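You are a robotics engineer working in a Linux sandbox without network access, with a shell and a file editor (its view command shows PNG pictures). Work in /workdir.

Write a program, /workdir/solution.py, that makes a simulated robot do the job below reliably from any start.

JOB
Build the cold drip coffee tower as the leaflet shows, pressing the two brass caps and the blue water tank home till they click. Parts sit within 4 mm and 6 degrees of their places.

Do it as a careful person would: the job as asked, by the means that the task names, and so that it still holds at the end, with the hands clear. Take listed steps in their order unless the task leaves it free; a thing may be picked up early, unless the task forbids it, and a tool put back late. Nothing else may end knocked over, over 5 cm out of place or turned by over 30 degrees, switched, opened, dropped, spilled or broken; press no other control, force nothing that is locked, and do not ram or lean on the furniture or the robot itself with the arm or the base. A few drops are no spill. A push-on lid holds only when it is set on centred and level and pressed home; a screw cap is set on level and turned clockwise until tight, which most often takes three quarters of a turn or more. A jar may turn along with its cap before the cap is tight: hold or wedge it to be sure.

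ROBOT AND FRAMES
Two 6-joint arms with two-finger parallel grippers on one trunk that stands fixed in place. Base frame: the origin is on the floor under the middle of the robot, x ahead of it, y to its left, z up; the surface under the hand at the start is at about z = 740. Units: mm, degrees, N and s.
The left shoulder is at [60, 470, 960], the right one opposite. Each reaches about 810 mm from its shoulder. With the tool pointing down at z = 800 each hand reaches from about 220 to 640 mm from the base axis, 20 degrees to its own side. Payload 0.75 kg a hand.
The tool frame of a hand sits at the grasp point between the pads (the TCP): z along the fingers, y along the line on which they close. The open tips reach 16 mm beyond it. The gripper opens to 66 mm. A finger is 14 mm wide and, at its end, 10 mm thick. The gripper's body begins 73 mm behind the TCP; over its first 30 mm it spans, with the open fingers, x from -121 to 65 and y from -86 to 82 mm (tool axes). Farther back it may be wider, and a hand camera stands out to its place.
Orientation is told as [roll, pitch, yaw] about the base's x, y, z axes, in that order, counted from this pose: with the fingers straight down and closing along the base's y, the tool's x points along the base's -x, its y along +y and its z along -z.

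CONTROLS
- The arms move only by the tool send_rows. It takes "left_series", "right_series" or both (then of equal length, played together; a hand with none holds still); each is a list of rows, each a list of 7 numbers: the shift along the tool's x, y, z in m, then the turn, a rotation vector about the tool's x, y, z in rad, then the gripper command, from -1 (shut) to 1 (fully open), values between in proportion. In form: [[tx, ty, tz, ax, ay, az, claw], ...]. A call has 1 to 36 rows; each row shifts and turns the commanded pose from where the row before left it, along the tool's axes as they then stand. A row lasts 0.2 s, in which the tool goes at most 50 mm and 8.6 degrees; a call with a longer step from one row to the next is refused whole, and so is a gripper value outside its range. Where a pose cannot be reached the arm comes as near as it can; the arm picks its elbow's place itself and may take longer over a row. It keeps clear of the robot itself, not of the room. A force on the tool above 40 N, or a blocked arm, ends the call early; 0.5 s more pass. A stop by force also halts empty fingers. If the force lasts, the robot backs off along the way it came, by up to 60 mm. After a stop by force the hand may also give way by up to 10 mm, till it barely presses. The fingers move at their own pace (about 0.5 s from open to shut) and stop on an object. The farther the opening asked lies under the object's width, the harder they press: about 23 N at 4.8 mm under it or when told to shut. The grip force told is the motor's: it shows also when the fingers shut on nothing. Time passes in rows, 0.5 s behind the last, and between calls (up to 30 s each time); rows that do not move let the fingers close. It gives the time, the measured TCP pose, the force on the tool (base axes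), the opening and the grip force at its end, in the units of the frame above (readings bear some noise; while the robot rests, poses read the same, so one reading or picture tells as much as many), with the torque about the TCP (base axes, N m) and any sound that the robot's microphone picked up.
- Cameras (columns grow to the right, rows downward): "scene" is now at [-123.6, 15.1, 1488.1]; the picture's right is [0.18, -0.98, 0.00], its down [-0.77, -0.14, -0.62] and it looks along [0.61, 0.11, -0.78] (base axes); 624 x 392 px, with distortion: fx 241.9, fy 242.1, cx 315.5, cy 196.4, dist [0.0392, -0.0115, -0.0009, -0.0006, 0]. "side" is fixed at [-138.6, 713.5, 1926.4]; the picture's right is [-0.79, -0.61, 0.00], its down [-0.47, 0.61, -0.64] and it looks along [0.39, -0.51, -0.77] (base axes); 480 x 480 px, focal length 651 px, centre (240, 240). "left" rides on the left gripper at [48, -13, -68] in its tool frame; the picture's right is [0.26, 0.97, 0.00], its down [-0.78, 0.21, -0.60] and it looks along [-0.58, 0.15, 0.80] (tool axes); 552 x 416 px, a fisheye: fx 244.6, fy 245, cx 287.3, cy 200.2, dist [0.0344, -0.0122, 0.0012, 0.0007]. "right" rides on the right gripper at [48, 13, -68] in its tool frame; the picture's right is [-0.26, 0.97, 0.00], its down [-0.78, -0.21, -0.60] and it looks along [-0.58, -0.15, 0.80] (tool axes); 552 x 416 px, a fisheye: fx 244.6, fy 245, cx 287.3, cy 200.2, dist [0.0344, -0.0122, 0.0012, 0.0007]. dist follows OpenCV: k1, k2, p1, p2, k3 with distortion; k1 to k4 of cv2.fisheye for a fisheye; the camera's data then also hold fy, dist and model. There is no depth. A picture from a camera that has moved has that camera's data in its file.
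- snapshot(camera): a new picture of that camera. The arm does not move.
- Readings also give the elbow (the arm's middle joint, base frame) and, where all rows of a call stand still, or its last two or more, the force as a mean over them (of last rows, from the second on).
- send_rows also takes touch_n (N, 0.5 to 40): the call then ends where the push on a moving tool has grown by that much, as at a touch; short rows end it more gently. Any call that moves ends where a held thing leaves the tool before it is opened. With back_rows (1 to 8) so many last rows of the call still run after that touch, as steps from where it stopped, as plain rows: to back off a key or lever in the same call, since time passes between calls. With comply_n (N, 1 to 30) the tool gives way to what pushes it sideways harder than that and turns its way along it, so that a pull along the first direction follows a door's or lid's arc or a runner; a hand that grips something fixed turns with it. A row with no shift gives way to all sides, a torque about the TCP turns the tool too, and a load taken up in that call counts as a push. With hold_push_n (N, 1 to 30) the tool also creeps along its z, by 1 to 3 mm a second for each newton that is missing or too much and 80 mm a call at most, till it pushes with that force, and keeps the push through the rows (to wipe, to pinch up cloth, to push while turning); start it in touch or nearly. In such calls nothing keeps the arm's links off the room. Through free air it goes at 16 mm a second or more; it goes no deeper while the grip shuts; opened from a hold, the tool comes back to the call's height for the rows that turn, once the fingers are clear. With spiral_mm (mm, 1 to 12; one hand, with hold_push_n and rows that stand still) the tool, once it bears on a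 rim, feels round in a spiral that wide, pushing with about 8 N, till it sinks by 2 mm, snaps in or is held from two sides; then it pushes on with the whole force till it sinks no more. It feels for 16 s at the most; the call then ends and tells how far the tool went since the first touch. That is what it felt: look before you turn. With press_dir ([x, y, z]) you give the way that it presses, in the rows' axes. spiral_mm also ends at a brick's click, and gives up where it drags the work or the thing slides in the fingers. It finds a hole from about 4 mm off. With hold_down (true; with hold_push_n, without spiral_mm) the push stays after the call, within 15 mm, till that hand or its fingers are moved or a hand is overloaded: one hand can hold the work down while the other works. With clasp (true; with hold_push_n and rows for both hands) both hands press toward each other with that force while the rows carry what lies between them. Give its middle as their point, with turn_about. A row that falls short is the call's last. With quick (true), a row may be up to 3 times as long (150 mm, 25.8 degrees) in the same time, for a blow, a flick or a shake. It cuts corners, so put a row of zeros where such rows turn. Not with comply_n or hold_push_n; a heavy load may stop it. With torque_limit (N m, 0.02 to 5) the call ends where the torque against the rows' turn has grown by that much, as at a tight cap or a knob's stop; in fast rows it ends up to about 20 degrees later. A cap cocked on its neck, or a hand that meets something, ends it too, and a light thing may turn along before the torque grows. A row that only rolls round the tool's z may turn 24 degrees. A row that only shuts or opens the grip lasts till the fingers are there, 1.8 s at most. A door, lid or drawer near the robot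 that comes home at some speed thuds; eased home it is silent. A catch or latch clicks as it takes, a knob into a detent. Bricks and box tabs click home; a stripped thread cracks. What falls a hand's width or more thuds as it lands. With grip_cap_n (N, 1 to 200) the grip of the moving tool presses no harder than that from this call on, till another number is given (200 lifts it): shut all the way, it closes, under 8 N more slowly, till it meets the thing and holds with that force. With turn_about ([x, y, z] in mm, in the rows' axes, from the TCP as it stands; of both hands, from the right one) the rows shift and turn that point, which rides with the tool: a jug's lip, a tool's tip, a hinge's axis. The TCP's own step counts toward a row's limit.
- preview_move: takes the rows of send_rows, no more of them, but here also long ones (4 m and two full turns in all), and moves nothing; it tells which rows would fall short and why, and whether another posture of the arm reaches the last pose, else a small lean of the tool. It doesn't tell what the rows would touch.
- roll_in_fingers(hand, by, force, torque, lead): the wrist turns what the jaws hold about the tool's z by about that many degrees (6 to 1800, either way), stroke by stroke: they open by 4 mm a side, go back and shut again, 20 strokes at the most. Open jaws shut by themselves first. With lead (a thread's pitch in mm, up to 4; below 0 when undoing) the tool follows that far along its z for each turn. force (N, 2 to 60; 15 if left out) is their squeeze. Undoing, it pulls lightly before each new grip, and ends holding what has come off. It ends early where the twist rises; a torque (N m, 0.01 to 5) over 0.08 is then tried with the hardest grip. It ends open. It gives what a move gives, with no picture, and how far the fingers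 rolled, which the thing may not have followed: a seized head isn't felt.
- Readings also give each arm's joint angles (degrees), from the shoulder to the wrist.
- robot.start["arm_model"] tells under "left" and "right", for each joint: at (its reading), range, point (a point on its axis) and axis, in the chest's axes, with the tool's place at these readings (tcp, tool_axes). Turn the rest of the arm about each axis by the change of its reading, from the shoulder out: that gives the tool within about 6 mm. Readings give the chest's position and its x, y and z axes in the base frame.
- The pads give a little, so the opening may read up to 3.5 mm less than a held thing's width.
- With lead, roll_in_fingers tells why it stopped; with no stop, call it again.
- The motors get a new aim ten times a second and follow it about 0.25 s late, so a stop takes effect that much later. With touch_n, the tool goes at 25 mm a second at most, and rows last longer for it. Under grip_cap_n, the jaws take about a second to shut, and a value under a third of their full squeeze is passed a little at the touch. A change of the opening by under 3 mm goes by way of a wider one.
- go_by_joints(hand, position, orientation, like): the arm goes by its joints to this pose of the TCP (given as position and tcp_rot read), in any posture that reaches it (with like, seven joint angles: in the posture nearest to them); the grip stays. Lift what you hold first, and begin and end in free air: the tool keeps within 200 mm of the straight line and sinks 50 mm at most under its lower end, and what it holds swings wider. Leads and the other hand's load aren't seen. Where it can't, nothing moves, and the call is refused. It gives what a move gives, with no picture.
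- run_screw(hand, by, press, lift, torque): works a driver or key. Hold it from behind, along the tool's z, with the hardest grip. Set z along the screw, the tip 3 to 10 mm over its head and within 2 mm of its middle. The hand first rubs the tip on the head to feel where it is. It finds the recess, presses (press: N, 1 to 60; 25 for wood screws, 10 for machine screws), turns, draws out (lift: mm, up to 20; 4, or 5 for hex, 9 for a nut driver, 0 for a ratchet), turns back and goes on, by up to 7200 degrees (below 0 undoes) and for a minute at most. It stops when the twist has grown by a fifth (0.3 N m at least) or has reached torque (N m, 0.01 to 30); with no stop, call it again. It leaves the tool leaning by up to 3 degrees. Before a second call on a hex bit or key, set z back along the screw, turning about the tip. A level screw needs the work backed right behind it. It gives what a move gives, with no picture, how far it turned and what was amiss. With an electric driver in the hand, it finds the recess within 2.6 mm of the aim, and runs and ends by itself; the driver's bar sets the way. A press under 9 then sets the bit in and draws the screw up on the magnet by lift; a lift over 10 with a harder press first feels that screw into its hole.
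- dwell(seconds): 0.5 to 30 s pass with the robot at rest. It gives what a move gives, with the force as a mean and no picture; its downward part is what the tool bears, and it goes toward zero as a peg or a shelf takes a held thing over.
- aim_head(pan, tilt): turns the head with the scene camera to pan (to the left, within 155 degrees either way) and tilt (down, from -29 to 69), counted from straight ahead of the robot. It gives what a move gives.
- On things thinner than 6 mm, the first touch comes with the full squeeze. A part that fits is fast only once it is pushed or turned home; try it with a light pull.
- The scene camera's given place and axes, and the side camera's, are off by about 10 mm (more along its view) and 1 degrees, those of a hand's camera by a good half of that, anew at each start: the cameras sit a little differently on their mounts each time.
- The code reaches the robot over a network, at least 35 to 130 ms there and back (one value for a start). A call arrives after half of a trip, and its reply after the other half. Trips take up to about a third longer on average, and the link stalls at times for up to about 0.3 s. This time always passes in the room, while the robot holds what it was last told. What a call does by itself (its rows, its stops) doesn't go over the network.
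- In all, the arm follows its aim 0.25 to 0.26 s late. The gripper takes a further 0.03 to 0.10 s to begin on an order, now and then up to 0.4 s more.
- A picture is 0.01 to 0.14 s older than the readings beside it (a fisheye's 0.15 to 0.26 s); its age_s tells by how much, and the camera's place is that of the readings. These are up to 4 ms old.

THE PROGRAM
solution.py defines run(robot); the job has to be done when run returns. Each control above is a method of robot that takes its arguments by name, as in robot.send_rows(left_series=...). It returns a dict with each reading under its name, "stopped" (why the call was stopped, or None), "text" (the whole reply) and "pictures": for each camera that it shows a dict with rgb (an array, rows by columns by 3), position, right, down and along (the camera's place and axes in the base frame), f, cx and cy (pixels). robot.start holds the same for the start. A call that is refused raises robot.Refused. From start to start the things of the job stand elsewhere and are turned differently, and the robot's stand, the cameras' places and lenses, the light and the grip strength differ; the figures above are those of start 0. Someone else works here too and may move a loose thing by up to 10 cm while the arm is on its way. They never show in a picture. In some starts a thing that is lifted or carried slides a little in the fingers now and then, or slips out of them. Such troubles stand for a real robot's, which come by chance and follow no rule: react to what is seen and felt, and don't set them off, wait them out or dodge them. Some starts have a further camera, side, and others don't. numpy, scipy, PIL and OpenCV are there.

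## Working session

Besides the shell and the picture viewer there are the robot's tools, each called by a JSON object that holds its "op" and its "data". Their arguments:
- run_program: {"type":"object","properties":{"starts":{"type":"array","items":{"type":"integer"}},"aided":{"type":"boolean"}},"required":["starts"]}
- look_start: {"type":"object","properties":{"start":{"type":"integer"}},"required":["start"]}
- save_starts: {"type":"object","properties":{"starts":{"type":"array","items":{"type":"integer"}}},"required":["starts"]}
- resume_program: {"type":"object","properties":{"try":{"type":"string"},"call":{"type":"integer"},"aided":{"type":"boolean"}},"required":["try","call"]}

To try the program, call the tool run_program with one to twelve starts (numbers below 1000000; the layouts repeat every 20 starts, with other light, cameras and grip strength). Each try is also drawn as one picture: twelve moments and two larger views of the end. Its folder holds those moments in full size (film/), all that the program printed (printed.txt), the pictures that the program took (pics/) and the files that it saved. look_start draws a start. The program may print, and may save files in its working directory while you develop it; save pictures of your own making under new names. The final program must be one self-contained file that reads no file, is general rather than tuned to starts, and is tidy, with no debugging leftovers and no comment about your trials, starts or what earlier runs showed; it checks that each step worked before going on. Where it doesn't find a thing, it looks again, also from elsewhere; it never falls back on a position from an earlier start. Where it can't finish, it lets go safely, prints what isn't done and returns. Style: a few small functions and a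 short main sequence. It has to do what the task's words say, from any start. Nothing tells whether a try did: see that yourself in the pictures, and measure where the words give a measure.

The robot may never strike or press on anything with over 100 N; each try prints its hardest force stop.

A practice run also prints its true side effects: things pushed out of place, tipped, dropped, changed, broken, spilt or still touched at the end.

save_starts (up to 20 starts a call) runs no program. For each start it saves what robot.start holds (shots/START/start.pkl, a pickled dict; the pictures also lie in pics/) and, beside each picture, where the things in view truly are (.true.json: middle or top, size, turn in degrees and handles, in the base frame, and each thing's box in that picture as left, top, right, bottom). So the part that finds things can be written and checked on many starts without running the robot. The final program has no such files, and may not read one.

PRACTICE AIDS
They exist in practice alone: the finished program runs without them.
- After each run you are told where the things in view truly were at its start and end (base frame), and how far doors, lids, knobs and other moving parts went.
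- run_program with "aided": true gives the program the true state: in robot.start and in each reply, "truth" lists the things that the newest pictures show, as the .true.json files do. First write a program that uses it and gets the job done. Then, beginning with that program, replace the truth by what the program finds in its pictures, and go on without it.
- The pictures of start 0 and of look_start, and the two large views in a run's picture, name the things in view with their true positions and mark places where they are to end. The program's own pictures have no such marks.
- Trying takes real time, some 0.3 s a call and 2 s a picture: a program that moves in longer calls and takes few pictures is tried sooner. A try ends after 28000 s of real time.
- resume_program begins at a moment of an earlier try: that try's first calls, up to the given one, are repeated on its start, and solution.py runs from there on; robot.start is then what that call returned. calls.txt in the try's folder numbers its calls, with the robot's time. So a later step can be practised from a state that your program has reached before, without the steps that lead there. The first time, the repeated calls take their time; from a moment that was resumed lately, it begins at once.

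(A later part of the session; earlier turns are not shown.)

```bash
cd /workdir; cat src/00_head.py src/05_belief.py src/08_shapes.py src/10_arm.py
```

```text
"""Builds the cold drip coffee tower with two camera-guided arms.

Lengths are in mm and angles in radians, unless a name says degrees. Poses are 4 x 4 matrices.
"""
import re
from contextlib import suppress
from dataclasses import dataclass
from functools import cache
from itertools import product

import cv2
import numpy as np
from numpy.linalg import norm
from scipy.spatial import ConvexHull
from scipy.spatial.transform import Rotation

DEG = np.pi / 180
TABLE = 740.0
UP = np.array([0.0, 0.0, 1.0])
RANDOM = np.random.default_rng(0)


class Trouble(Exception):
    """A step did not work."""


# ---------------------------------------------------------------- poses

def turn(axis, angle):
    """Pose(s) turned about the x, y or z axis (0, 1, 2)."""
    i, j = (axis + 1) % 3, (axis + 2) % 3
    pose = np.tile(np.eye(4), np.shape(angle) + (1, 1))
    pose[..., i, i] = pose[..., j, j] = np.cos(angle)
    pose[..., j, i] = np.sin(angle)
    pose[..., i, j] = -np.sin(angle)
    return pose


def shift(x, y, z):
    """Shifted pose(s)."""
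    offset = np.stack(np.broadcast_arrays(x, y, z), -1)
    pose = np.tile(np.eye(4), offset.shape[:-1] + (1, 1))
    pose[..., :3, 3] = offset
    return pose


def twist(step):
    """The pose for a shift and a rotation vector."""
    pose = shift(*step[:3])
    pose[:3, :3] = cv2.Rodrigues(np.array(step[3:6], float))[0]
    return pose


def untwist(pose):
    return np.r_[pose[:3, 3], Rotation.from_matrix(pose[:3, :3]).as_rotvec()]


def adjoint(pose):
    """Carries a small twist from a pose's own axes to its parent's."""
    axes = pose[:3, :3]
    return np.block([[axes, np.cross(pose[:3, 3], axes.T).T], [np.zeros((3, 3)), axes]])


def inverse(pose):
    return np.linalg.inv(pose)


def apply(pose, points):
    return np.asarray(points, float) @ np.swapaxes(pose[..., :3, :3], -1, -2) + (
        pose[..., None, :3, 3] if pose.ndim > 2 else pose[:3, 3])


def wrap(angle, period=2 * np.pi):
    return (angle + period / 2) % period - period / 2


def yaw_of(pose):
    return np.arctan2(pose[1, 0], pose[0, 0])


def lean_of(pose):
    return np.arccos(np.clip(pose[2, 2], -1, 1))


def spread(mm, degrees):
    """Standard deviations of a twist, each given as one number or three."""
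    return np.r_[np.broadcast_to(mm, 3), np.broadcast_to(degrees, 3) * DEG]


TOOL_DOWN = turn(1, np.pi)


# ---------------------------------------------------------------- what is known, and how well

class Belief:
    """A Kalman filter over the errors of all poses and of the arms' calibration, six numbers for each."""

    def __init__(self, room=44):
        self.nudges, self.cov = [], np.zeros((6 * room, 6 * room))

    def add(self, nudge, deviations):
        """Takes on six numbers; nudge(step) corrects them."""
        slot = slice(6 * len(self.nudges), 6 * len(self.nudges) + 6)
        self.nudges.append(nudge)
        self.fade(slot, 0, np.diag(deviations))
        return slot

    def fade(self, slot, keep, doubt):
        """Keeps a share of what is known of these numbers, and adds fresh doubt (a covariance's root)."""
        self.cov[slot] *= keep
        self.cov[:, slot] *= keep
        self.cov[slot, slot] += doubt @ doubt.T

    def fuse(self, slopes, information, pull):
        """Takes in a measurement of slopes @ errors, in information form."""
        cross = self.cov @ slopes.T
        gain = cross @ inverse(np.eye(6) + information @ slopes @ cross)
        self.cov -= gain @ information @ cross.T
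        self.cov = (self.cov + self.cov.T) / 2
        for nudge, step in zip(self.nudges, (gain @ pull).reshape(-1, 6)):
            nudge(step)


class Node:
    """An uncertain pose, told from its parent's (or from the base frame)."""

    def __init__(self, belief, parent=None, local=np.eye(4), deviations=np.zeros(6)):
        self.belief, self.parent, self.local = belief, parent, local
        self.slot = belief.add(self.nudge, deviations)

    def nudge(self, step):
        self.local = self.local @ twist(step)

    def pose(self):
        return self.parent.pose() @ self.local if self.parent else self.local

    def slopes(self):
        """This pose's twist, in the base frame, for each of the belief's numbers."""
        slopes = self.parent.slopes() if self.parent else np.zeros((6, len(self.belief.cov)))
        slopes[:, self.slot] += adjoint(self.pose())
        return slopes

    def put(self, parent, pose):
        """Starts afresh at a pose in the base frame, riding on parent."""
        self.parent, self.local = parent, inverse(parent.pose()) @ pose if parent else pose
        self.belief.fade(self.slot, 0, np.zeros((6, 6)))

    def loosen(self, deviations, about=None):
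        """Adds doubt, told in the axes of a pose (if none: in level axes at the thing's own place)."""
        pose = self.pose()
        about = shift(*pose[:3, 3]) if about is None else about
        self.belief.fade(self.slot, 1, adjoint(inverse(pose) @ about) * deviations)
# ---------------------------------------------------------------- shapes

class Hull:
    """A convex solid, as the planes that bound it."""

    def __init__(self, corners):
        self.corners = np.array(corners, float)
        self.planes = np.unique(ConvexHull(self.corners).equations.round(5), axis=0).astype(np.float32)
        self.middle = (self.corners.min(0) + self.corners.max(0)) / 2
        self.radius = norm(self.corners - self.middle, axis=1).max()

    def heights(self, points):
        return np.float32(points) @ self.planes[:, :3].T + self.planes[:, 3]

    @cache
    def skin(self, step):
        """Points all over the surface, at most a step apart."""
        points = []
        for face in self.corners[ConvexHull(self.corners).simplices]:
            count = int(norm(face - np.roll(face, 1, 0), axis=1).max() / step * 2) + 1
            points += [np.array([i, j, count - i - j]) @ face / count for i in range(count + 1) for j in range(count + 1 - i)]
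        points = np.vstack([self.corners, points])
        return points[np.unique(np.round(points / step), axis=0, return_index=True)[1]]

    def hides(self, points, eye, grow):
        """Which points lie behind the solid, grown by so much."""
        near, far = self.heights(eye) - grow, self.heights(points) - grow
        share = near / np.where(near == far, 1e-9, near - far)
        enter = np.where(near > 0, np.where(far < 0, share, 2), 0).max(1)
        leave = np.where((far > 0) & (near <= 0), share, 1).min(1)
        return enter < leave


@dataclass
class Shape:
    """Solids, and the straight edges, rings (x, radius, z) and turned walls (x, r0, z0, r1, z1) that show."""
    hulls: tuple = ()
    edges: tuple = ()
    rings: tuple = ()
    walls: tuple = ()

    def __add__(self, other):
        return Shape(*(a + b for a, b in zip(vars(self).values(), vars(other).values())))

    def outline(self, eye, step):
        """Points along all lines that could show from eye, and the lines' directions there."""
        lines, points, ways = list(self.edges), [np.zeros((0, 3))], [np.zeros((0, 3))]
        for x, r0, z0, r1, z1 in self.walls:
            graze = (r0 + (r1 - r0) * (eye[2] - z0) / (z1 - z0)) / np.hypot(eye[0] - x, eye[1])
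            for side in (-1, 1) if abs(graze) < 1 else ():
                angle = np.arctan2(eye[1], eye[0] - x) + side * np.arccos(graze)
                lines.append([(x + r * np.cos(angle), r * np.sin(angle), z) for r, z in ((r0, z0), (r1, z1))])
        for start, end in np.array(lines, float).reshape(-1, 2, 3):
            count = int(norm(end - start) / step)
            points.append(start + np.outer((np.arange(count) + 0.5) / max(count, 1), end - start))
            ways.append(np.tile((end - start) / norm(end - start), (count, 1)))
        for x, radius, z in self.rings:
            angle = np.linspace(0, 2 * np.pi, max(4, int(2 * np.pi * radius / step)), endpoint=False)
            points.append(np.c_[x + radius * np.cos(angle), radius * np.sin(angle), z + 0 * angle])
            ways.append(np.c_[-np.sin(angle), np.cos(angle), 0 * angle])
        return np.vstack(points), np.vstack(ways)


def lathe(*profile, x=0):
    """A turned shape from its (radius, height) corners, bottom first."""
    walls = tuple((x, *a, *b) for a, b in zip(profile, profile[1:]) if b[1] > a[1])
    angles = np.arange(16) * np.pi / 8
    hulls = tuple(Hull([(x + r * np.cos(a), r * np.sin(a), z) for r, z in ((r0, z0), (r1, z1)) for a in angles])
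                  for _, r0, z0, r1, z1 in walls)
    return Shape(hulls, (), tuple((x, r, z) for r, z in profile), walls)


def rings(*circles, x=0):
    return Shape(rings=tuple((x, r, z) for r, z in circles))


def prism(bottom, top):
    """The solid between two outlines with as many corners each."""
    edges = [pair for face in (bottom, top) for pair in zip(face, face[1:] + face[:1])] + list(zip(bottom, top))
    return Shape((Hull(bottom + top),), tuple(edges))


def block(xs, ys, zs):
    corners = [(xs[0], ys[0]), (xs[1], ys[0]), (xs[1], ys[1]), (xs[0], ys[1])]
    return prism(*([(x, y, z) for x, y in corners] for z in zs))


def slab(length, width, low, high):
    return block((-length / 2, length / 2), (-width / 2, width / 2), (low, high))


# ---------------------------------------------------------------- arms

UPPER_ARM, UPPER_BEND, FOREARM, HAND = np.hypot(300, 60), np.arctan2(60, 300), 300.0, 199.75
LOWEST = np.array([-170, -98, 22, -172, 4, -172]) * DEG
HIGHEST = np.array([170, 70, 172, 172, 122, 172]) * DEG
OPEN = 66.0
BACKLASH = np.array([0.17, 0.12, 0.17, 0.0, 0.10, 0.18]) * DEG
FRICTION = np.array([0.17, 1.15, 0.35, 0.25, 0.3, 0.25]) * DEG
DROOP = np.array([0.0, 0.28, 0.13, 0.3, 0.3, 0.0]) * DEG  # of the motors, for each 100 mm of lever
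RUN_UP = np.array([0.5, 0.6, 0.7, 1.0, 1.0, 1.0]) * DEG
STIFFNESS = np.array([60, 110, 150, 10, 37, 10])  # N m for a radian
WANDER = spread(1.5, 0.25)  # what the calibration leaves unexplained


class Link:
    """Calls the robot's controls, and keeps the sounds that the replies tell of."""

    def __init__(self, robot):
        self.robot, self.start, self.sounds = robot, robot.start, []

    def call(self, control, **arguments):
        try:
            reply = getattr(self.robot, control)(**arguments)
        except self.robot.Refused as refusal:
            raise Trouble(f"a move was refused: {refusal}") from None
        self.sounds += re.findall(r"snap|pop", " ".join(re.findall(r"heard:.*", reply["text"])))
        return reply


class Arm:
    """One arm: its geometry, where it truly is, and moves that allow for its joints' friction and play."""

    def __init__(self, link, name, belief):
        self.link, self.name, self.belief = link, name, belief
        side = 1 if name == "right" else -1
        self.signs = np.array([side, 1, 1, side, 1, side])
        self.shoulder = np.add(link.start["chest position"], link.start["arm_model"][name]["point"][1])
        self.offset = np.zeros(6)       # true joint angles less their readings
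        self.sag = np.zeros(6)          # how the links bend, for each 100 mm of lever
        self.ways = np.ones(6)          # which way each joint moved last
        self.trim = np.zeros((2, 6))    # learnt part of the command's lead, going down and going up
        self.offset_slot = belief.add(self.offset.__iadd__, np.array([2.2, 1.5, 1.5, 3.5, 2.2, 3.5]) * DEG)
        self.sag_slot = belief.add(self.sag.__iadd__, np.array([0, 0.15, 0.15, 0.2, 0.2, 0]) * DEG)
        self.hand = Node(belief, self, deviations=WANDER)
        self.grip, self.read = OPEN, np.zeros(6)
        self.note(link.start)
        self.command = self.read.copy()
        view = link.start["pictures"][name]
        self.picture = Picture(view)
        camera = shift(*view["position"])
        camera[:3, :3] = Rotation.from_matrix(np.c_[view["right"], view["down"], view["along"]]).as_matrix()
        self.camera = Node(belief, self.hand, inverse(self.tool(self.read)) @ camera, spread(4, 0.7))

    def frames(self, q):
        """Poses of the shoulder, elbow, wrist and tool for joint angles (..., 6)."""
        q = np.moveaxis(np.asarray(q), -1, 0)
        shoulder = shift(*self.shoulder) @ turn(2, q[0]) @ turn(1, q[1])
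        elbow = shoulder @ shift(60, 0, 300) @ turn(1, q[2] - np.pi / 2)
        wrist = elbow @ shift(FOREARM, 0, 0) @ turn(0, q[3]) @ turn(1, q[4])
        return shoulder, elbow, wrist, wrist @ turn(0, q[5]) @ shift(HAND, 0, 0) @ turn(1, np.pi / 2)

    def tool(self, q):
        return self.frames(q)[3]

    def jacobian(self, q):
        """Tool motion, in the tool's own axes, for each joint."""
        step = inverse(self.tool(q)) @ self.tool(q + 1e-5 * np.eye(6))
        return np.c_[step[:, :3, 3], step[:, 2, 1], step[:, 0, 2], step[:, 1, 0]].T / 1e-5

    def solve(self, hand):
        """True joint angles for hand pose(s), elbow up and wrist bent down; NaN where out of reach."""
        tool = hand @ inverse(self.hand.local)
        to = tool[..., :3, 3] - HAND * tool[..., :3, 2] - self.shoulder
        span = norm(to, axis=-1)
        with np.errstate(invalid="ignore"):
            bend = np.arccos((span ** 2 - UPPER_ARM ** 2 - FOREARM ** 2) / (2 * UPPER_ARM * FOREARM))
        lean = np.arccos(to[..., 2] / span) - np.arctan2(FOREARM * np.sin(bend), UPPER_ARM + FOREARM * np.cos(bend))
        waist = np.arctan2(to[..., 1], to[..., 0])
        w = turn(1, np.pi / 2 - lean - bend) @ turn(2, -waist) @ tool @ turn(1, -np.pi / 2)
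        roll, spin = np.arctan2(w[..., 1, 0], -w[..., 2, 0]), np.arctan2(w[..., 0, 1], w[..., 0, 2])
        pitch = np.arccos(np.clip(w[..., 0, 0], -1, 1))
        q = np.stack([waist, lean - UPPER_BEND, bend + UPPER_BEND, roll, pitch, spin], -1)
        return np.where(((q - self.offset > LOWEST) & (q - self.offset < HIGHEST)).all(-1, keepdims=True), q, np.nan)

    def levers(self, q):
        """The lever of the hand's weight about each joint, in units of 100 mm."""
        heights = (self.tool(q + 1e-5 * np.eye(7, 6)) @ [0, 0, -110, 1])[:, 2]
        return (heights[:6] - heights[6]) / 1e-3

    def bend(self, q):
        """True joint angles less their readings, play aside."""
        return self.offset - self.sag * self.levers(q)

    @property
    def q(self):
        return self.read + self.bend(self.read) - self.ways * BACKLASH

    def pose(self):
        return self.tool(self.q)

    def jaws(self):
        return [(fingers(self.opening), self.hand.pose())]

    def body(self):
        """The shapes of the hand and the forearm, with their poses."""
        return [(fingers(self.opening) + PALM, self.hand.pose()), (TUBE, self.frames(self.q)[1] @ turn(1, np.pi / 2))]

    def slopes(self):
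        slopes = np.zeros((6, len(self.belief.cov)))
        slopes[:, self.offset_slot] = adjoint(self.pose()) @ self.jacobian(self.q)
        slopes[:, self.sag_slot] = -slopes[:, self.offset_slot] * self.levers(self.read)
        return slopes

    def note(self, reply):
        """Takes in the readings of a reply."""
        name = self.name
        q = np.radians(reply[name + "_joint angles"])[[0, 1, 3, 4, 5, 6]] * self.signs
        told = shift(*reply[name + "_position"])
        told[:3, :3] = Rotation.from_euler("xyz", reply[name + "_tcp_rot"], degrees=True).as_matrix()
        weight = np.array([1 / 200] * 3 + [1] * 3)
        jacobian, miss = self.jacobian(q) * weight[:, None], untwist(inverse(self.tool(q)) @ told @ TOOL_DOWN) * weight
        q = q + np.linalg.solve(jacobian.T @ jacobian + np.eye(6), jacobian.T @ miss)
        moved = norm(q - self.read) / DEG
        keep = np.exp(-(moved / 60) ** 2 - min(moved, 3) / 150)
        self.hand.local = twist(keep * untwist(self.hand.local))
        self.belief.fade(self.hand.slot, keep, np.diag(np.sqrt(1 - keep ** 2) * WANDER))
        self.read, self.opening, self.force = q, reply[name + "_opening"], np.array(reply[name + "_force"])

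    def reading(self, q, ways):
        """What the joints read when they have come to these true angles, moving those ways."""
        return q - self.bend(q - self.offset) + ways * BACKLASH

    def aim(self, q, ways):
        """The command that brings the joints to these true angles, moving those ways."""
        read = self.reading(q, ways)
        return read + DROOP * self.levers(read) + ways * FRICTION + (1 - ways) / 2 * self.trim[0] + (1 + ways) / 2 * self.trim[1]

    def anchor(self):
        """Gives the motors a known aim close to where they stand."""
        self.command = np.clip(self.read + DROOP * self.levers(self.read), LOWEST, HIGHEST)
        pose, like = self.tool(self.command), np.degrees(self.command * self.signs)
        self.note(self.link.call(
            "go_by_joints", hand=self.name, position=pose[:3, 3].tolist(), like=np.insert(like, 2, 0).tolist(),
            orientation=Rotation.from_matrix((pose @ TOOL_DOWN)[:3, :3]).as_euler("xyz", degrees=True).tolist()))

    def send(self, commands):
        """Plays commanded joint angles as rows."""
        rows = []
        for command in commands:
            poses = self.tool(np.linspace(self.command, command, 11))
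            steps = np.array([untwist(step) for step in inverse(poses[:-1]) @ poses[1:]])
            count = int(max(norm(steps[:, :3], axis=1).max() / 4.2, norm(steps[:, 3:], axis=1).max() / (0.75 * DEG))) + 1
            poses = self.tool(np.linspace(self.command, command, count + 1))
            rows += [[*(untwist(inverse(a) @ b) * [1e-3, 1e-3, 1e-3, 1, 1, 1]), 2 * self.grip / OPEN - 1]
                     for a, b in zip(poses, poses[1:])]
            self.command = command
        for first in range(0, len(rows), 36):
            reply = self.link.call("send_rows", **{self.name + "_series": rows[first:first + 36]})
            self.note(reply)
            if reply["stopped"] or "out of reach" in reply["text"]:
                self.anchor()
                raise Trouble(reply["stopped"] or "the hand fell short")

    def follow(self, path):
        """Moves through true joint angles, one a row, leading each joint by its friction."""
        here, commands = self.q, []
        for q in path:
            moving = np.abs(q - here) > 0.04 * DEG
            ways = np.where(moving, np.sign(q - here), self.ways)
            if (ways != self.ways)[1:3].any():
                commands.append(self.aim(here, 0.9 * ways + 0.1 * self.ways))
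            here, self.ways = np.where(moving, q, here), ways
            commands.append(self.aim(here, ways))
        self.send(commands)

    def line(self, goal, step):
        """Joint angles along the straight line from the hand to a pose."""
        start = self.hand.pose()
        whole = untwist(inverse(start) @ goal)
        count = int(max(norm(whole[:3]), 100 * norm(whole[3:])) / step) + 1
        path = self.solve(np.array([start @ twist(whole * (k + 1) / count) for k in range(count)]))
        if np.isnan(path).any():
            raise Trouble("the way is out of reach")
        return path

    def poise(self, pose, onward, path=()):
        """Comes to a pose with every joint already moving the way that it must go on."""
        q, further = self.solve(pose), self.solve(onward)
        if np.isnan(q + further).any():
            raise Trouble("the place is out of reach")
        ways = np.where(np.abs(further - q) > 0.15 * DEG, np.sign(further - q), self.ways)
        back = q - ways * RUN_UP
        self.follow([*path, back, back, (back + q) / 2, q, q])
        miss = np.clip(self.reading(q, ways) - self.read, -DEG / 2, DEG / 2)
        self.trim[(ways > 0).astype(int), np.arange(6)] += 0.5 * miss

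    def relax(self):
        """Takes the push off whatever the hand touches."""
        self.send([self.read + DROOP * self.levers(self.read)])

    def set_grip(self, opening):
        self.grip = opening
        self.send([self.command])

    def lean_on(self, force, rows=4):
        """Commands that raise the push at the hand, by a force in the base frame, without moving it aside."""
        torques = self.jacobian(self.q)[:3].T @ self.pose()[:3, :3].T @ force / 1000
        return list(np.linspace(self.command, self.command + torques / STIFFNESS, rows + 1)[1:])
```

```bash
cd /workdir; cat src/15_kinds.py src/20_picture.py
```

```text
# ---------------------------------------------------------------- the things on the table

def fingers(opening):
    """Both fingers, in the tool's axes."""
    shape = Shape()
    for side in (1, -1):
        tip, waist, knuckle, root = (
            [(x, side * (opening / 2 + y), z) for x, y in ((far, inner), (near, inner), (near, outer), (far, outer))]
            for far, near, inner, outer, z in ((-3, 7, 0, 1.6, 16), (-14, 13.4, 3.15, 15.9, -16),
                                               (-20, 24, 4.5, 23, -33), (-33, 24, 6, 30, -72)))
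        edges = ((tip[0], tip[1]), *list(zip(tip, waist))[:3])
        shape += Shape((Hull(tip + waist), Hull(waist + knuckle + root)), edges)
    return shape


PALM = (block((-25, 25), (-86, 86), (-107, -73)) + block((25, 66), (-35, 35), (-102, -66))
        + block((-125, -25), (-30, 30), (-140, -95)) + lathe((38, -235), (38, -107)))
TUBE = lathe((38, 0), (38, 330))


def hand_skin():
    """Points on the hand, and by how much of the opening each moves along y."""
    finger = [[(x, y, z) for x in xs for y in ys] for xs, ys, z in (
        ((-6, 8), (0, 8), 16), ((-14, 14), (2, 16), -16), ((-20, 24), (4, 23), -33), ((-33, 24), (6, 30), -72))]
    finger = np.vstack([Hull(low + high).skin(step) for low, high, step in zip(finger, finger[1:], (6, 9, 11))])
    body = np.vstack([hull.skin(14) for hull in PALM.hulls])
    return np.vstack([finger, finger * [1, -1, 1], body]), np.repeat([0.5, -0.5, 0], [len(finger), len(finger), len(body)])


HAND_SKIN, HAND_SPREAD = hand_skin()
FOREARM_SKIN = apply(turn(1, np.pi / 2), TUBE.hulls[0].skin(30))


@dataclass(eq=False)
class Kind:
    """A kind of thing: how it looks, and how it is handled."""
    name: str
    shape: Shape
    tint: tuple             # logs of red to green, blue to green and green, against the table's; and their spread
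    width: float = 0        # between the fingers
    pinch: float = 0        # height of the grip
    depth: float = 8        # how far the fingertips pass that height
    entry: float = 0        # how deep it goes into its place
    tilts: tuple = (0, 70)  # of the hand from the thing's axis, in degrees
    lifts: tuple = (0,)     # heights above the table at which it may be found
    round: bool = True
    clear: bool = False

    def __post_init__(self):
        self.corners = np.vstack([hull.corners for hull in self.shape.hulls])
        self.height, self.size = self.corners[:, 2].max(), int(np.ptp(self.corners, axis=0).max())
        self.middle = (self.corners.min(0) + self.corners.max(0)) / 2
        self.faint = 0.22 if self.clear else 0.32  # the least edge support for taking it as found


def shelf(hole):
    return slab(180, 56, 0, 9) + rings((5.5, 9), x=72) + rings((5.5, 9), x=-72) + rings((hole, 9))


def marks(radius, *heights):
    return rings(*((radius + 0.1, z + side) for z in heights for side in (-0.5, 0.5)))


DARK = ((0.28, -0.18, -0.8), (0.06, 0.08, 0.22))
PALE = ((0.14, -0.28, 0.0), (0.04, 0.06, 0.17))
BRASS = ((0.23, -0.72, -0.18), (0.06, 0.17, 0.35))
WHITE = ((0.0, -0.01, 0.38), (0.03, 0.03, 0.13))
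STEEL = ((0.0, 0.02, 0.0), (0.03, 0.03, 0.5))
GLASS = ((-0.01, 0.01, 0.06), (0.03, 0.03, 0.15))
AMBER = ((0.17, -0.16, -0.1), (0.06, 0.08, 0.15))
BLUE = ((-0.14, 0.11, 0.0), (0.05, 0.04, 0.15))
PRINT = ((0.03, -0.04, 0.15), (0.06, 0.08, 0.35))

PIN = ((4.4, 20), (4.4, 37.7))
BASE = Kind("base", slab(200, 110, 4, 8.5) + slab(194.6, 104.6, 8.5, 20) + lathe(*PIN, x=72) + lathe(*PIN, x=-72)
            + lathe((34, 20), (34, 26.6)) + rings((30.1, 26.6)), DARK, lifts=(4,), round=False)
BEAKER = Kind("beaker", lathe((28, 0), (28, 70)) + rings((25.7, 70)) + marks(28, 23.3, 46.6), GLASS, 56, 52, 10, 7, clear=True)
DARK_POST = Kind("dark post", lathe((10.4, 0), (10.4, 92), (4.6, 92), (4.6, 117), (3.3, 119)), DARK,
                 21, 70, 12, 18, (0, 85), (0, 12))
PALE_POST = Kind("pale post", lathe((10.4, 0), (10.4, 80), (4.6, 80), (4.6, 89), (3.45, 89), (3.45, 98.5), (2.1, 100)), PALE,
                 21, 60, 12, 18, (0, 85), (0, 12))
DARK_SHELF = Kind("dark shelf", shelf(18.5), DARK, 56, 4.5, 7, 27, lifts=(0, 14), round=False)
PALE_SHELF = Kind("pale shelf", shelf(10.5), PALE, 56, 4.5, 7, 20, lifts=(0, 14), round=False)
FUNNEL = Kind("funnel", lathe((15.8, 0), (17.7, 2.6), (17.7, 18), (26, 18), (26, 60)) + rings((22.6, 60)), AMBER,
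              52, 45, 10, 18, clear=True)
FILTER = Kind("filter", lathe((21.5, 0), (21.5, 2.5), (2.9, 2.5), (2.9, 15), (5.9, 15), (5.9, 26.4), (4.8, 28)), STEEL,
              12, 24, 4, 28, (0, 30))
DISH = Kind("dish", lathe((20.7, 0), (21.8, 2), (21.8, 7), (27.5, 7), (27.5, 17)), WHITE, 55, 13, 6, 7)
CAP = Kind("cap", lathe((11, 0), (11, 12), (9.6, 16.3), (4.8, 20)), BRASS, 22, 9, 5, 11)
NOZZLE = Kind("nozzle", lathe((1.8, 0), (1.8, 8.5), (9.4, 8.5), (9.4, 18.5), (17.6, 18.5), (17.6, 34)) + rings((11.2, 34)), BRASS,
              36, 28, 6, 10)
TANK = Kind("tank", lathe((9, 0), (9, 11.5), (24.5, 11.5), (29, 19), (29, 72)) + rings((26.4, 72)) + marks(29, 36.8, 56.3), BLUE,
            58, 50, 10, 12, clear=True)
LID = Kind("lid", lathe((22.7, 0), (22.7, 7.8), (29, 7.8), (29, 12.8), (8.4, 12.8), (8.4, 24.2), (7.2, 26)), DARK, 17.5, 21, 5, 8)
EASEL = prism([(-214, 0, 0), (214, 0, 0), (214, 143, 260), (-214, 143, 260)], [(-214, 160, 0), (214, 160, 0), (214, 150, 260), (-214, 150, 260)])
LEAFLET = Kind("leaflet", Shape(EASEL.hulls, EASEL.edges[:4]), PRINT, round=False)
STAND = Kind("stand", slab(171, 60, 0, 22.5), WHITE, round=False)
RACK = Kind("rack", slab(230, 50, 0, 12), WHITE, round=False)
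RAILS = Kind("rails", block((-52, -38), (-86, 86), (0, 14)) + block((38, 52), (-86, 86), (0, 14)) + slab(76, 14, 0, 9),
             ((0.19, -0.27, -0.3), (0.05, 0.07, 0.25)), round=False)

FIXTURES = [LEAFLET, STAND, RACK, RAILS]
PARTS = [LEAFLET, DARK_SHELF, PALE_SHELF, RAILS, STAND, DARK_POST, DARK_POST, PALE_POST, PALE_POST, RACK,
         DISH, LID, NOZZLE, CAP, CAP, FUNNEL, TANK, FILTER, BEAKER]
# ---------------------------------------------------------------- pictures

class Picture:
    """A hand camera's fisheye picture, with its edges."""

    def __init__(self, data):
        self.focal, self.centre = np.array([data["f"], data["fy"]]), np.array([data["cx"], data["cy"]])
        self.lens = np.r_[data["dist"][::-1], 1]
        self.rgb = cv2.GaussianBlur(data["rgb"].astype(np.float32), (0, 0), 0.7)
        tones = self.rgb @ np.float32([[0.33, 0.8, -0.4], [0.34, 0, 0.8], [0.33, -0.8, -0.4]])
        self.light = cv2.GaussianBlur(tones[..., 0], (0, 0), 2) + 25
        self.across, self.down = (cv2.Sobel(tones, -1, *order) / 8 for order in ((1, 0), (0, 1)))
        doubled = ((self.across + 1j * self.down) ** 2).sum(2)
        self.grain = (doubled / (np.abs(doubled) + (0.02 * self.light) ** 2)).astype(np.complex64)
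        self.blurred = {0: self.grain}

    def project(self, points):
        """Pixels for points in the camera's axes."""
        off_axis = np.hypot(points[..., 0], points[..., 1]) + 1e-9
        angle = np.minimum(np.arctan2(off_axis, points[..., 2]), 1.3)
        return points[..., :2] * (angle * np.polyval(self.lens, angle ** 2) / off_axis)[..., None] * self.focal + self.centre

    def shows(self, pixels):
        corner = np.array(self.light.shape[::-1])
        return (norm(pixels - self.centre, axis=-1) < 265) & ((pixels > 4) & (pixels < corner - 5)).all(-1)

    def lines(self, points, ways):
        """Pixels for points on lines, and the lines' normals there."""
        pixels = self.project(points)
        along = self.project(points + 0.1 * ways) - pixels
        return pixels, along[..., ::-1] * [-1, 1] / (norm(along, axis=-1, keepdims=True) + 1e-12)

    def support(self, pixels, normals, blur=0):
        """From -1 to 1: whether an edge with such a normal passes each pixel."""
        if blur not in self.blurred:
            self.blurred[blur] = cv2.GaussianBlur(self.grain.real, (0, 0), blur) + 1j * cv2.GaussianBlur(self.grain.imag, (0, 0), blur)
        return (pick(self.blurred[blur], pixels) * (normals[..., 0] - 1j * normals[..., 1]) ** 2).real

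    def nearest_edges(self, pixels, normals, reach):
        """How far along each normal the best edge lies, and how clear it is (0 to 1)."""
        offsets = np.arange(-reach - 1, reach + 1.1, 0.5)
        normal, rays = normals[:, None], pixels[:, None] + offsets[:, None] * normals[:, None]
        steep = norm(sum(sample(self.across, rays + k * normal[..., ::-1] * [1, -1]) * normal[..., :1]
                         + sample(self.down, rays + k * normal[..., ::-1] * [1, -1]) * normal[..., 1:]
                         for k in (-1, 0, 1)), axis=-1) / 3 / pick(self.light, pixels)[:, None]
        before, at, after = steep[:, :-2], steep[:, 1:-1], steep[:, 2:]
        peaks = at * ((at > before) & (at >= after))
        best = np.arange(len(pixels)), np.argmax(peaks / (peaks + 0.05) * np.exp(-0.8 * (offsets[1:-1] / reach) ** 2), 1)
        between = (before - after)[best] / np.minimum((before - 2 * at + after)[best], -1e-9)
        return offsets[best[1] + 1] + np.clip(between, -1, 1) / 4, peaks[best] ** 2 / (peaks[best] ** 2 + 0.015 ** 2)


def pick(image, pixels):
    height, width = image.shape[:2]
    return image[np.clip(pixels[..., 1] + 0.5, 0, height - 1).astype(int), np.clip(pixels[..., 0] + 0.5, 0, width - 1).astype(int)]


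def sample(image, pixels):
    return cv2.remap(image, np.float32(pixels), None, cv2.INTER_LINEAR, borderMode=cv2.BORDER_REPLICATE)


def hidden(points, eye, shape, grow):
    """Which points the shape hides from eye, all in its own axes."""
    covered, rays = np.zeros(len(points), bool), points - eye
    rays = rays / norm(rays, axis=1, keepdims=True)
    for hull in shape.hulls:
        to = hull.middle - eye
        near = (to @ to - np.maximum(rays @ to, 0) ** 2 < (hull.radius + 3) ** 2) & ~covered
        if near.any():
            covered[near] = hull.hides(points[near], eye, grow)
    return covered


def visible_outline(picture, shape, pose, screens, spacing=3):
    """The shape's outline, less what it and the screens hide. Poses are told from the camera."""
    eye = inverse(pose)[:3, 3]
    scale = np.mean([norm(hull.middle - eye) for hull in shape.hulls]) / picture.focal[0]
    points, ways = shape.outline(eye, spacing * scale)
    keep = picture.shows(picture.project(apply(pose, points))) & ~hidden(points, eye, shape, -0.2)
    for screen, place in screens:
        back = inverse(place)
        keep[keep] = ~hidden(apply(back @ pose, points[keep]), back[:3, 3], screen, 1.0)
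    return points[keep], ways[keep]


def pixel_slopes(picture, pose, points):
    """How the points' pixels move with a twist of the pose: (points, 2, 6)."""
    steps = spread(0.01, 0.01)
    moved = apply(np.array([pose @ twist(step) for step in np.diag(steps)]), points)
    return np.moveaxis(picture.project(moved) - picture.project(apply(pose, points)), 0, -1) / steps


@dataclass
class Fit:
    """A shape's pose as fitted in a picture, how much of its outline bears it out, and what that tells."""
    pose: np.ndarray
    support: float = 0.0
    count: int = 0
    information: np.ndarray = None
    pull: np.ndarray = None

    @property
    def good(self):
        return self.support > 0.35 and self.count > 20


def roughly_align(picture, shape, pose, cov, screens, reach):
    """Tries many poses within cov, up to some pixels away, and returns the one best borne out by edges."""
    while True:
        points, ways = visible_outline(picture, shape, pose, screens)
        if len(points) < 8:
            return pose
        some = RANDOM.permutation(len(points))[:160]
        points, ways = points[some], ways[some]
        pixels, normals = picture.lines(apply(pose, points), ways @ pose[:3, :3].T)
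        slopes = pixel_slopes(picture, pose, points)
        leash = np.einsum("nik,nil->kl", slopes, slopes) / len(points) / reach ** 2
        near = cov @ inverse(np.eye(6) + leash @ cov)
        sizes, axes = np.linalg.eigh((near + near.T) / 2)
        root = axes * np.sqrt(np.maximum(sizes, 0))
        swings = np.sqrt(np.maximum(np.linalg.eigvalsh(root.T @ leash @ root), 0)) * reach
        if swings.max() < 0.6:
            return pose
        blur = int(np.clip(round(swings.max() / 4), 0, 4))
        draws = RANDOM.normal(size=(int(min(np.prod(1 + 2.5 * swings / (1 + blur)) * 8, 5000)), 6)) * 1.3
        draws[0] = 0
        moves = np.float32(draws @ root.T @ slopes.reshape(-1, 6).T).reshape(len(draws), -1, 2)
        scores = picture.support(np.float32(pixels) + moves, np.float32(normals), blur).mean(1)
        best = np.argmax(scores * np.exp(-0.01 * (draws ** 2).sum(1)))
        pose, reach = pose @ twist(root @ draws[best]), min(reach, swings.max()) / 2.5


def outline_bias(pose, points):
    """Covariance of the error that blur and an inexact shape leave in a fitted pose, however many points are used."""
    middle = points.mean(0)
    ray, size = middle - inverse(pose)[:3, 3], norm(points - middle, axis=1).mean()
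    blur = 0.1 + 0.001 * norm(ray)
    root = np.c_[adjoint(shift(*middle)) * spread(blur, 3 * blur / size / DEG), np.r_[ray * 2 * blur / size, 0, 0, 0]]
    return root @ root.T


def track(picture, shape, expected, cov, screens, guess=None, reach=12):
    """Fits a shape's outline to the picture's edges, near a pose that is expected with covariance cov."""
    pose = roughly_align(picture, shape, expected if guess is None else guess, cov, screens, reach)
    for band in (3, 2.5, 2, 1.5):
        points, ways = visible_outline(picture, shape, pose, screens)
        if len(points) < 12:
            return Fit(pose)
        pixels, normals = picture.lines(apply(pose, points), ways @ pose[:3, :3].T)
        offsets, clarity = picture.nearest_edges(pixels, normals, band)
        slopes = np.einsum("nik,ni->nk", pixel_slopes(picture, pose, points), normals)
        step = untwist(inverse(expected) @ pose)
        offsets = offsets + slopes @ step
        variance = 0.4 ** 2 + (0.25 * picture.focal[0] / norm(apply(pose, points), axis=1)) ** 2
        for _ in range(4):
            weights = clarity / (1 + ((offsets - slopes @ step) / (0.4 * band)) ** 2)
            trust = weights / variance / (1 + weights.sum() / 30)
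            information, pull = slopes.T @ (trust[:, None] * slopes), slopes.T @ (trust * offsets)
            step = cov @ np.linalg.solve(np.eye(6) + information @ cov, pull)
        pose = expected @ twist(step)
    pixels, normals = picture.lines(apply(pose, points), ways @ pose[:3, :3].T)
    discount = inverse(np.eye(6) + information @ outline_bias(pose, points))
    return Fit(pose, picture.support(pixels, normals).mean(), len(points), discount @ information, discount @ pull)
```

```bash
cd /workdir; cat src/25_find.py src/30_plan.py
```

```text
# ---------------------------------------------------------------- finding things

SPOTS = np.stack(np.meshgrid(np.arange(200, 800, 4), np.arange(-640, 600, 4), TABLE, indexing="ij"), -1)[:, :, 0]


class View:
    """A picture from a known place: its colours told against the table's, and which pixels are not yet spoken for."""

    def __init__(self, picture, camera, screens):
        self.picture, self.back = picture, inverse(camera)
        self.free = np.uint8(picture.shows(np.indices(picture.light.shape)[::-1].transpose(1, 2, 0)))
        for shape, pose in screens:
            self.cover(shape, pose)
        red, green, blue = np.moveaxis(np.log(picture.rgb + 6), -1, 0)
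        self.tints = np.dstack([red - green, blue - green, green])
        pixels, free = self.project(SPOTS)
        seen = pick(self.tints, pixels[free]) if free.any() else self.tints.reshape(-1, 3)
        usual = np.median(seen, 0)
        self.tints -= np.median(seen[np.argsort(norm((seen - usual) * [5, 5, 1], axis=1))[:len(seen) // 2 + 1]], 0)
        self.busy = np.float32(np.maximum(np.abs(picture.grain), np.clip(norm(self.tints * [8, 8, 2], axis=-1) - 0.5, 0, 0.5)))

    def cover(self, shape, pose):
        for hull in shape.hulls:
            points = apply(self.back @ pose, hull.skin(20))
            points = points[points[:, 2] > 0.2 * norm(points, axis=1)]
            if len(points):
                outline = cv2.convexHull(np.int32(self.picture.project(points).round()))
                cv2.fillConvexPoly(self.free, outline, 0)
                cv2.polylines(self.free, [outline], True, 0, 4)

    def project(self, points):
        """Pixels for points in the base frame, and whether they are free and near enough to tell."""
        points = apply(self.back, points)
        pixels = self.picture.project(points)
        return pixels, (pick(self.free, pixels) > 0) & (norm(points, axis=-1) < 480)


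def hue(kind, tints):
    """From 0 to 1: whether tints are the kind's."""
    return 1 / (1 + (((tints - kind.tint[0]) / kind.tint[1]) ** 2).sum(-1) / 6) ** 2


def from_above(views, images, height):
    """The mean of what some images, one for each view, show at every spot."""
    total, count = 0, 0.3
    for view, image in zip(views, images):
        pixels, free = view.project(SPOTS + UP * height)
        total, count = total + free * pick(image, pixels), count + free
    return np.float32(total / count)


def table_top(views):
    """The least and the greatest x and y of the table."""
    bare = from_above(views, [cv2.blur(view.busy, (9, 9)) < 0.12 for view in views], 0) > 0.5
    bare = SPOTS[cv2.morphologyEx(np.uint8(bare), cv2.MORPH_OPEN, np.ones((13, 13))) > 0][:, :2]
    return bare.min(0) - 8, bare.max(0) + 8


def within(table, places, margin=0):
    return ((places[..., :2] > table[0] + margin) & (places[..., :2] < table[1] - margin)).all(-1)


def chances(kind, views):
    """For each spot, how much the views show of the kind's colour there, and how little of bare table."""
    height = max(kind.lifts) + 8
    colour = from_above(views, [hue(kind, view.tints) for view in views], height)
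    clutter = from_above(views, [cv2.blur(view.busy * view.free, (17, 17)) for view in views], height)
    return cv2.blur(colour, (5, 5)) * clutter ** 2 + 1e-12


@cache
def sketches(kind):
    """Points inside a kind; and points on its outline, with their directions, from every side in steps of 15 degrees."""
    inside = np.vstack([hull.middle + 0.8 * (hull.skin(kind.size / 8) - hull.middle) for hull in kind.shape.hulls])
    outlines = np.zeros((24, 12, 2, 48, 3), np.float32)
    for i, j in np.ndindex(24, 12):
        eye = kind.middle + (200 + kind.size) * (turn(2, i * 15 * DEG) @ turn(1, (j + 0.5) * 15 * DEG))[:3, 2]
        lines = np.array(kind.shape.outline(eye, kind.size / 30))
        behind = hidden(lines[0], eye, kind.shape, -0.2)
        lines = lines[:, behind == behind.all()]
        outlines[i, j] = lines[:, np.linspace(0, lines.shape[1] - 1, 48).astype(int)]
    return np.float32(inside[RANDOM.choice(len(inside), 24)]), outlines


def likeness(kind, poses, views, blur):
    """How well the views bear out a kind at each pose: by its edges, and by its colour."""
    inside, outlines = sketches(kind)
    total, weight = np.zeros((2, len(poses))), np.full((2, len(poses)), 0.3)
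    for view in views:
        picture, local = view.picture, np.float32(view.back @ poses)
        middles = apply(local, [kind.middle])[:, 0]
        near = np.flatnonzero((norm(middles, axis=1) < 450 + kind.size / 2) & (middles[:, 2] > 0.4 * norm(middles, axis=1)))
        local, trust = local[near], np.minimum((200 + kind.size / 2) / norm(middles[near], axis=1), 1) ** 2
        x, y, z = -np.einsum("nji,nj->in", local[:, :3, :3], middles[near])
        lines = outlines[np.int32(np.arctan2(y, x) / DEG / 15 + 24.5) % 24, np.int32(np.arctan2(np.hypot(x, y), z) / DEG / 15.001)]
        edge, normals = picture.lines(apply(local, lines[:, 0]), lines[:, 1] @ local[:, :3, :3].transpose(0, 2, 1))
        face = picture.project(apply(local, inside))
        for k, (pixels, values) in enumerate([(edge, picture.support(edge, normals, blur)), (face, hue(kind, pick(view.tints, face)))]):
            free = pick(view.free, pixels)
            total[k, near] += trust * (values * free).mean(1)
            weight[k, near] += trust * free.mean(1)
    return total / weight


def rest_tilts(kind):
    """The tilts at which a round kind can lie once it has toppled."""
    hull = ConvexHull(kind.corners[:, ::2])
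    wide = norm(np.diff(hull.points[hull.simplices], axis=1)[:, 0], axis=1) > 7
    tilts = np.unique(np.abs(np.arctan2(hull.equations[wide, 0], -hull.equations[wide, 1])).round(2))
    return tilts[tilts > 0]


def laid(kind, guesses):
    """Poses for rows of: x and y of the middle, height of the lowest point above the table, turn and tilt."""
    x, y, lift, yaw, tilt = guesses.T
    poses = turn(2, yaw) @ turn(1, tilt) @ shift(*-kind.middle)
    return shift(x, y, TABLE + lift - (poses[:, 2, :3] @ kind.corners.T + poses[:, 2, 3:]).min(1)) @ poses


def sift(kind, tilts, views, table, obstacles, count):
    """Tries a kind at many likely spots on the table, clear of the obstacles, and refines the best."""
    def merit(guesses, blur):
        poses = laid(kind, guesses)
        edges, colour = likeness(kind, poses, views, blur)
        overlap = np.maximum(-gaps(apply(poses, sketches(kind)[0]), obstacles) - blur, 0)
        return (1 + 0.4 * blur) * edges + 0.7 * np.tanh(2.5 * colour) - 0.2 * overlap + within(table, guesses)

    def best_around(places, scatter, blur):
        guesses = np.c_[places[:, :2] + RANDOM.normal(0, scatter, (count, 2)), RANDOM.choice(kind.lifts, count),
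                        RANDOM.uniform(0, 2 * np.pi, count), RANDOM.choice(tilts, count)]
        guesses = guesses[np.argsort(-merit(guesses, blur + kind.size // 80))]
        cells = np.c_[guesses[:, :2] // 25, guesses[:, 4], guesses[:, 3] // 0.8 * (any(tilts) or not kind.round)]
        return guesses[np.sort(np.unique(cells, axis=0, return_index=True)[1])]

    odds = np.float64(chances(kind, views)[within(table, SPOTS)])
    guesses = best_around(RANDOM.choice(SPOTS[within(table, SPOTS)], count, p=odds / odds.sum()), 2, 3)
    places = guesses[np.sort(np.unique(guesses[:, :2] // 25, axis=0, return_index=True)[1])]
    guesses = np.vstack([places[:15], best_around(places[(RANDOM.geometric(0.15, count) - 1) % len(places)], 7, 2)])
    for share, stride, blur in ((100, 4, 2), (60, 3, 2), (36, 2.5, 1), (24, 2, 1), (16, 1.5, 1), (10, 1, 0), (5, 0.5, 0)):
        guesses, angle = guesses[:share * count // 8000], min(2 / kind.size, 0.05)
        steps = RANDOM.normal(size=(len(guesses), 600 // share + 25, 5)) * [1, 1, 0, angle, angle * any(tilts)]
        steps[:, 0] = 0
        trials = guesses[:, None] + steps * stride * (1 + kind.size / 300)
        merits = merit(trials.reshape(-1, 5), blur).reshape(len(guesses), -1)
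        guesses = trials[np.arange(len(guesses)), merits.argmax(1)][np.argsort(-merits.max(1))]
    return laid(kind, guesses[:1])[0]


def find(kind, views, table, obstacles):
    """The likeliest pose of a kind, and how well the views bear it out. It takes more to believe that it has toppled."""
    poses = [sift(kind, [0.0], views, table, obstacles, 3000 if kind.round else 8000)]
    if kind.round:
        poses.append(sift(kind, rest_tilts(kind), views, table, obstacles, 8000))
    edges, colour = likeness(kind, np.array(poses), views, 0)
    scores = edges * np.tanh(4 * colour) * [np.interp(lean_of(pose) / DEG, [0, 10, 30, 110, 140], [1, 0.5, 0.93, 0.93, 0.8]) for pose in poses]
    return poses[scores.argmax()], scores.max()
# ---------------------------------------------------------------- planning

def gaps(points, obstacles):
    """How far each set of points (sets, points, 3) stays from the table, the robot's platform and the obstacles."""
    gap = np.minimum(points[..., 2] - TABLE, np.maximum(points[..., 0] - 172, points[..., 2] - 840))
    gap = np.minimum(gap, np.maximum(np.hypot(points[..., 0] - 60, np.abs(points[..., 1]) - 470) - 90, points[..., 2] - 1020))
    gap = np.minimum(gap, 890 - points[..., 0]).min(1)
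    low, high = points.min(1) - 40, points.max(1) + 40
    for shape, pose in obstacles:
        corners = apply(pose, np.vstack([hull.corners for hull in shape.hulls]))
        near = np.flatnonzero(((low < corners.max(0)) & (high > corners.min(0))).all(1) & (gap > -5))
        sets, which = np.nonzero(((points[near] > corners.min(0) - 40) & (points[near] < corners.max(0) + 40)).all(-1))
        own = apply(inverse(pose), points[near[sets], which])
        for hull in shape.hulls:
            np.minimum.at(gap, near[sets], hull.heights(own).max(1))
    return np.minimum(gap, 40)


def hand_points(opening):
    return HAND_SKIN + np.outer(HAND_SPREAD * opening, [0, 1, 0])


def room_for(kind):
    """The opening that passes round a thing."""
    return min(kind.width + (8 if kind is FILTER else 22), OPEN)


def strain(q):
    """How awkward joint angles are: outstretched, near a limit or the wrist's singular point, or twisted."""
    spare = np.minimum((q - LOWEST) / DEG - [4, 4, 3, 4, 3, 4], (HIGHEST - q) / DEG - [4, 0.8, 4, 4, 4, 4])
    near = np.maximum(1 - spare / [16, 10, 24, 16, 16, 16], 0)
    cost = 5 * (near ** 2).sum(-1) + (q[..., 3] / (90 * DEG)) ** 2 + (q[..., 5] / (150 * DEG)) ** 2
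    return np.where((spare > 0).all(-1), cost, np.inf)


def grips(kind, headroom):
    """The ways to hold a kind so high above the table, as hand poses in its own axes, and a cost for each."""
    tilts = np.arange(-kind.tilts[1], kind.tilts[1] + 1, 3 if kind.round else 7)
    tilts, leans = np.array(list(product(tilts, [0] if kind.round else [-16, -8, 0, 8, 16]))).T
    depths = min(kind.depth, headroom - 2.5) + kind.width / 2 * np.abs(np.sin(leans * DEG))
    poses = shift(0, 0, kind.pinch) @ turn(0, leans * DEG) @ turn(1, -tilts * DEG) @ TOOL_DOWN @ shift(-2, 0, depths - 16)
    return poses, ((tilts - 15) / 40) ** 2 + (leans / 10) ** 2


def spins(kind):
    return turn(2, np.arange(0, 360, 10 if kind.round else 180) * DEG)


def raised(kind, hand):
    """The hand lifted till its open fingers are clear of the thing, or the held thing is clear of its place."""
    return shift(0, 0, max(min(kind.height - kind.pinch, 20) + kind.depth, kind.entry) + 18) @ hand


def visit_costs(arm, kind, hands, obstacles):
    """What it costs to take or leave a thing with the hand at each pose: infinite where it can't be done."""
    stations = np.stack([hands, raised(kind, hands)], -3)
    q = arm.solve(stations)
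    costs = strain(q - arm.offset).mean(-1) + (np.ptp(q[..., 3], axis=-1) / (20 * DEG)) ** 2
    costs = np.where(np.isnan(costs), np.inf, costs)
    able = np.isfinite(costs)
    if able.any():
        points = np.float32(apply(stations[able].reshape(-1, 4, 4), hand_points(room_for(kind))))
        tips = HAND_SKIN[:, 2] > -20
        gap = np.minimum(gaps(points[:, tips], obstacles) + 4, gaps(points[:, ~tips], obstacles)).reshape(-1, 2).min(1)
        costs[able] += np.where(gap > 4, (np.maximum(20 - gap, 0) / 7) ** 2, np.inf)
    return costs


@dataclass
class Spot:
    """A place on the bare table."""
    place: np.ndarray
    supports, drop = (), 0

    def pose(self):
        return self.place


@dataclass
class Carry:
    """A way to take a thing somewhere: the arm, its hand's pose in the thing's axes, and the thing's goal."""
    cost: float
    arm: Arm = None
    grip: np.ndarray = None
    goal: Spot = None


def carry_costs(arm, kind, pose, holds, obstacles):
    """The least cost of each hold at a pose of the thing, and the turn about its axis that gives it."""
    hands = pose @ spins(kind) @ holds[:, None]
    costs = visit_costs(arm, kind, hands, obstacles)
    if lean_of(pose) > 20 * DEG:
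        costs += (hands[..., 2, 1] / 0.1) ** 2
    return costs.min(1), spins(kind)[costs.argmin(1)]


def plan_carry(arms, kind, start, goal, obstacles):
    """The cheapest way for one of the arms to carry a thing from a pose to a goal."""
    end, best = shift(0, 0, goal.drop) @ goal.pose(), Carry(np.inf)
    holds, costs = grips(kind, min(apply(pose, [0, 0, kind.pinch])[2] for pose in (start, end)) - TABLE)
    for arm in arms:
        taking, spin = carry_costs(arm, kind, start, holds, obstacles)
        able = np.flatnonzero(costs + taking < best.cost)
        if len(able):
            total = (costs + taking)[able] + carry_costs(arm, kind, end, holds[able], obstacles)[0]
            if total.min() < best.cost:
                best = Carry(total.min(), arm, (spin @ holds)[able[total.argmin()]], goal)
    return best


def free_spots(arms, kind, table, obstacles):
    """A few spots on the table with room for a kind, those that both arms reach best first."""
    places = np.array(list(product(range(300, 600, 15), range(-240, 241, 15), [TABLE + 108])), float)
    ring = [(r * np.cos(a), r * np.sin(a), 0) for r in np.linspace(10, 55 if kind.round else 100, 4) for a in np.arange(16) * np.pi / 8]
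    free = gaps(places[:, None] + ring, [(shape, shift(0, 0, 100) @ pose) for shape, pose in obstacles])
    far = np.max([norm(places[:, :2] - arm.shoulder[:2], axis=1) for arm in arms], 0)
    merit, spots = np.where((free > 0) & within(table, places, 55 if kind.round else 100), np.minimum(free, 25) * 3 - far, -np.inf), []
    while len(spots) < 5 and np.isfinite(merit.max()):
        place = places[merit.argmax()]
        merit[norm(places - place, axis=1) < 70] = -np.inf
        spots += [Spot(shift(place[0], place[1], TABLE) @ turn(2, yaw * DEG)) for yaw in ([0] if kind.round else [0, 45, 90, 135])]
    return spots


def plan_relay(arms, kind, start, goal, table, obstacles):
    """The first of two carries that take a thing to its goal by way of a free spot on the table."""
    best = Carry(np.inf)
    for spot in free_spots(arms, kind, table, obstacles):
        first = plan_carry(arms, kind, start, spot, obstacles)
        if first.cost < best.cost:
            first.cost += plan_carry(arms, kind, spot.pose(), goal, obstacles).cost
            best = min(best, first, key=lambda carry: carry.cost)
    return best


def plan_view(arm, points, span, obstacles, screens, eyes):
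    """A pose of the hand from which its camera sees the points from about a span away, and from another side than eyes."""
    middle = points.mean(0)
    turns, dips, spans = np.array(list(product(np.arange(-180, 180, 12) * DEG, np.radians([8, 20, 35, 50, 65]), (130, 160, 200, 250, 320, 400)))).T
    hands = (shift(*middle) @ turn(2, turns) @ turn(1, dips) @ shift(-spans, 0, 0) @ turn(1, -68 * DEG) @ TOOL_DOWN
             @ shift(*-arm.camera.local[:3, 3]))
    costs = strain(arm.solve(hands) - arm.offset) + np.abs(spans - span) / 60 + (dips / (30 * DEG)) ** 2
    for eye in eyes:
        costs += 6 * np.cos(turns - np.arctan2(*(middle - eye)[1::-1])) ** 2
    able = np.flatnonzero(np.isfinite(costs))
    gap = gaps(body_points(arm, arm.solve(hands[able]), np.zeros((0, 3))), obstacles)
    costs[able] += np.where(gap > 18, (40 - gap) / 5, np.inf)
    for k in np.flatnonzero(np.isfinite(costs)):
        eye = (hands[k] @ arm.camera.local)[:3, 3]
        costs[k] += 12 * np.any([hidden(apply(inverse(pose), points), apply(inverse(pose), eye), shape, 0)
                                 for shape, pose in screens], 0).mean()
    if not np.isfinite(costs.min()):
        raise Trouble("there is no place to look from")
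    return hands[costs.argmin()]


def body_points(arm, path, load):
    """Points on the hand, its load and the forearm, for each set of joint angles."""
    _, elbow, _, tool = arm.frames(path)
    return np.float32(np.concatenate([apply(tool, np.vstack([hand_points(arm.grip), load])), apply(elbow, FOREARM_SKIN)], 1))


def paced(arm, stops, step):
    """Joint angles through the stops, so that the hand goes about a step at a time, and gently at the ends."""
    fine = np.vstack([np.linspace(a, b, 20) for a, b in zip(stops, stops[1:])])
    lengths = np.maximum(norm(np.diff(arm.tool(fine)[:, :3, 3], axis=0), axis=1), 280 * np.abs(np.diff(fine, axis=0)).max(1))
    along = np.r_[0, np.cumsum(lengths)]
    share = np.linspace(0, 1, int(1.3 * along[-1] / step) + 3)[1:]
    share -= 0.45 * np.sin(2 * np.pi * share) / (2 * np.pi)
    return np.array([np.interp(share * along[-1], along, angles) for angles in fine.T]).T


def plan_route(arm, goal, load, obstacles):
    """Joint angles that bring the hand and its load to a pose, well clear of everything."""
    ends = np.array([arm.hand.pose(), goal])
    first, last = arm.q, arm.solve(goal)
    if np.isnan(last).any():
        raise Trouble("the place is out of reach")
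    least = min(gaps(body_points(arm, np.array([first, last]), load), obstacles).min() - 3, 10)
    best = (np.inf, None)
    for attempt in range(200):
        inward = (arm.shoulder - ends[:, :3, 3]) * [1, 1, 0]
        moves = (RANDOM.uniform(0, 1, (2, 1)) * UP + RANDOM.uniform(-0.1, 0.7, (2, 1)) * inward / norm(inward, axis=1, keepdims=True)
                 + RANDOM.normal(0, 0.1, (2, 3))) * min(30 * attempt, 250)
        stops = np.array([first, *arm.solve(shift(*moves.T) @ ends), last]) if attempt else np.array([first, last])
        stops = stops[~np.isnan(stops).any(1)]
        path = paced(arm, stops, 20)
        gap = gaps(body_points(arm, path, load), obstacles)
        crowding = np.sum((np.maximum(35 - gap, 0) / 10) ** 2)
        if gap.min() > least and len(path) / 3 + crowding < best[0]:
            best = (len(path) / 3 + crowding, stops)
        if best[1] is not None and (attempt > 25 or gap.min() > 35):
            return paced(arm, best[1], 32)
    raise Trouble("there is no clear way")
```

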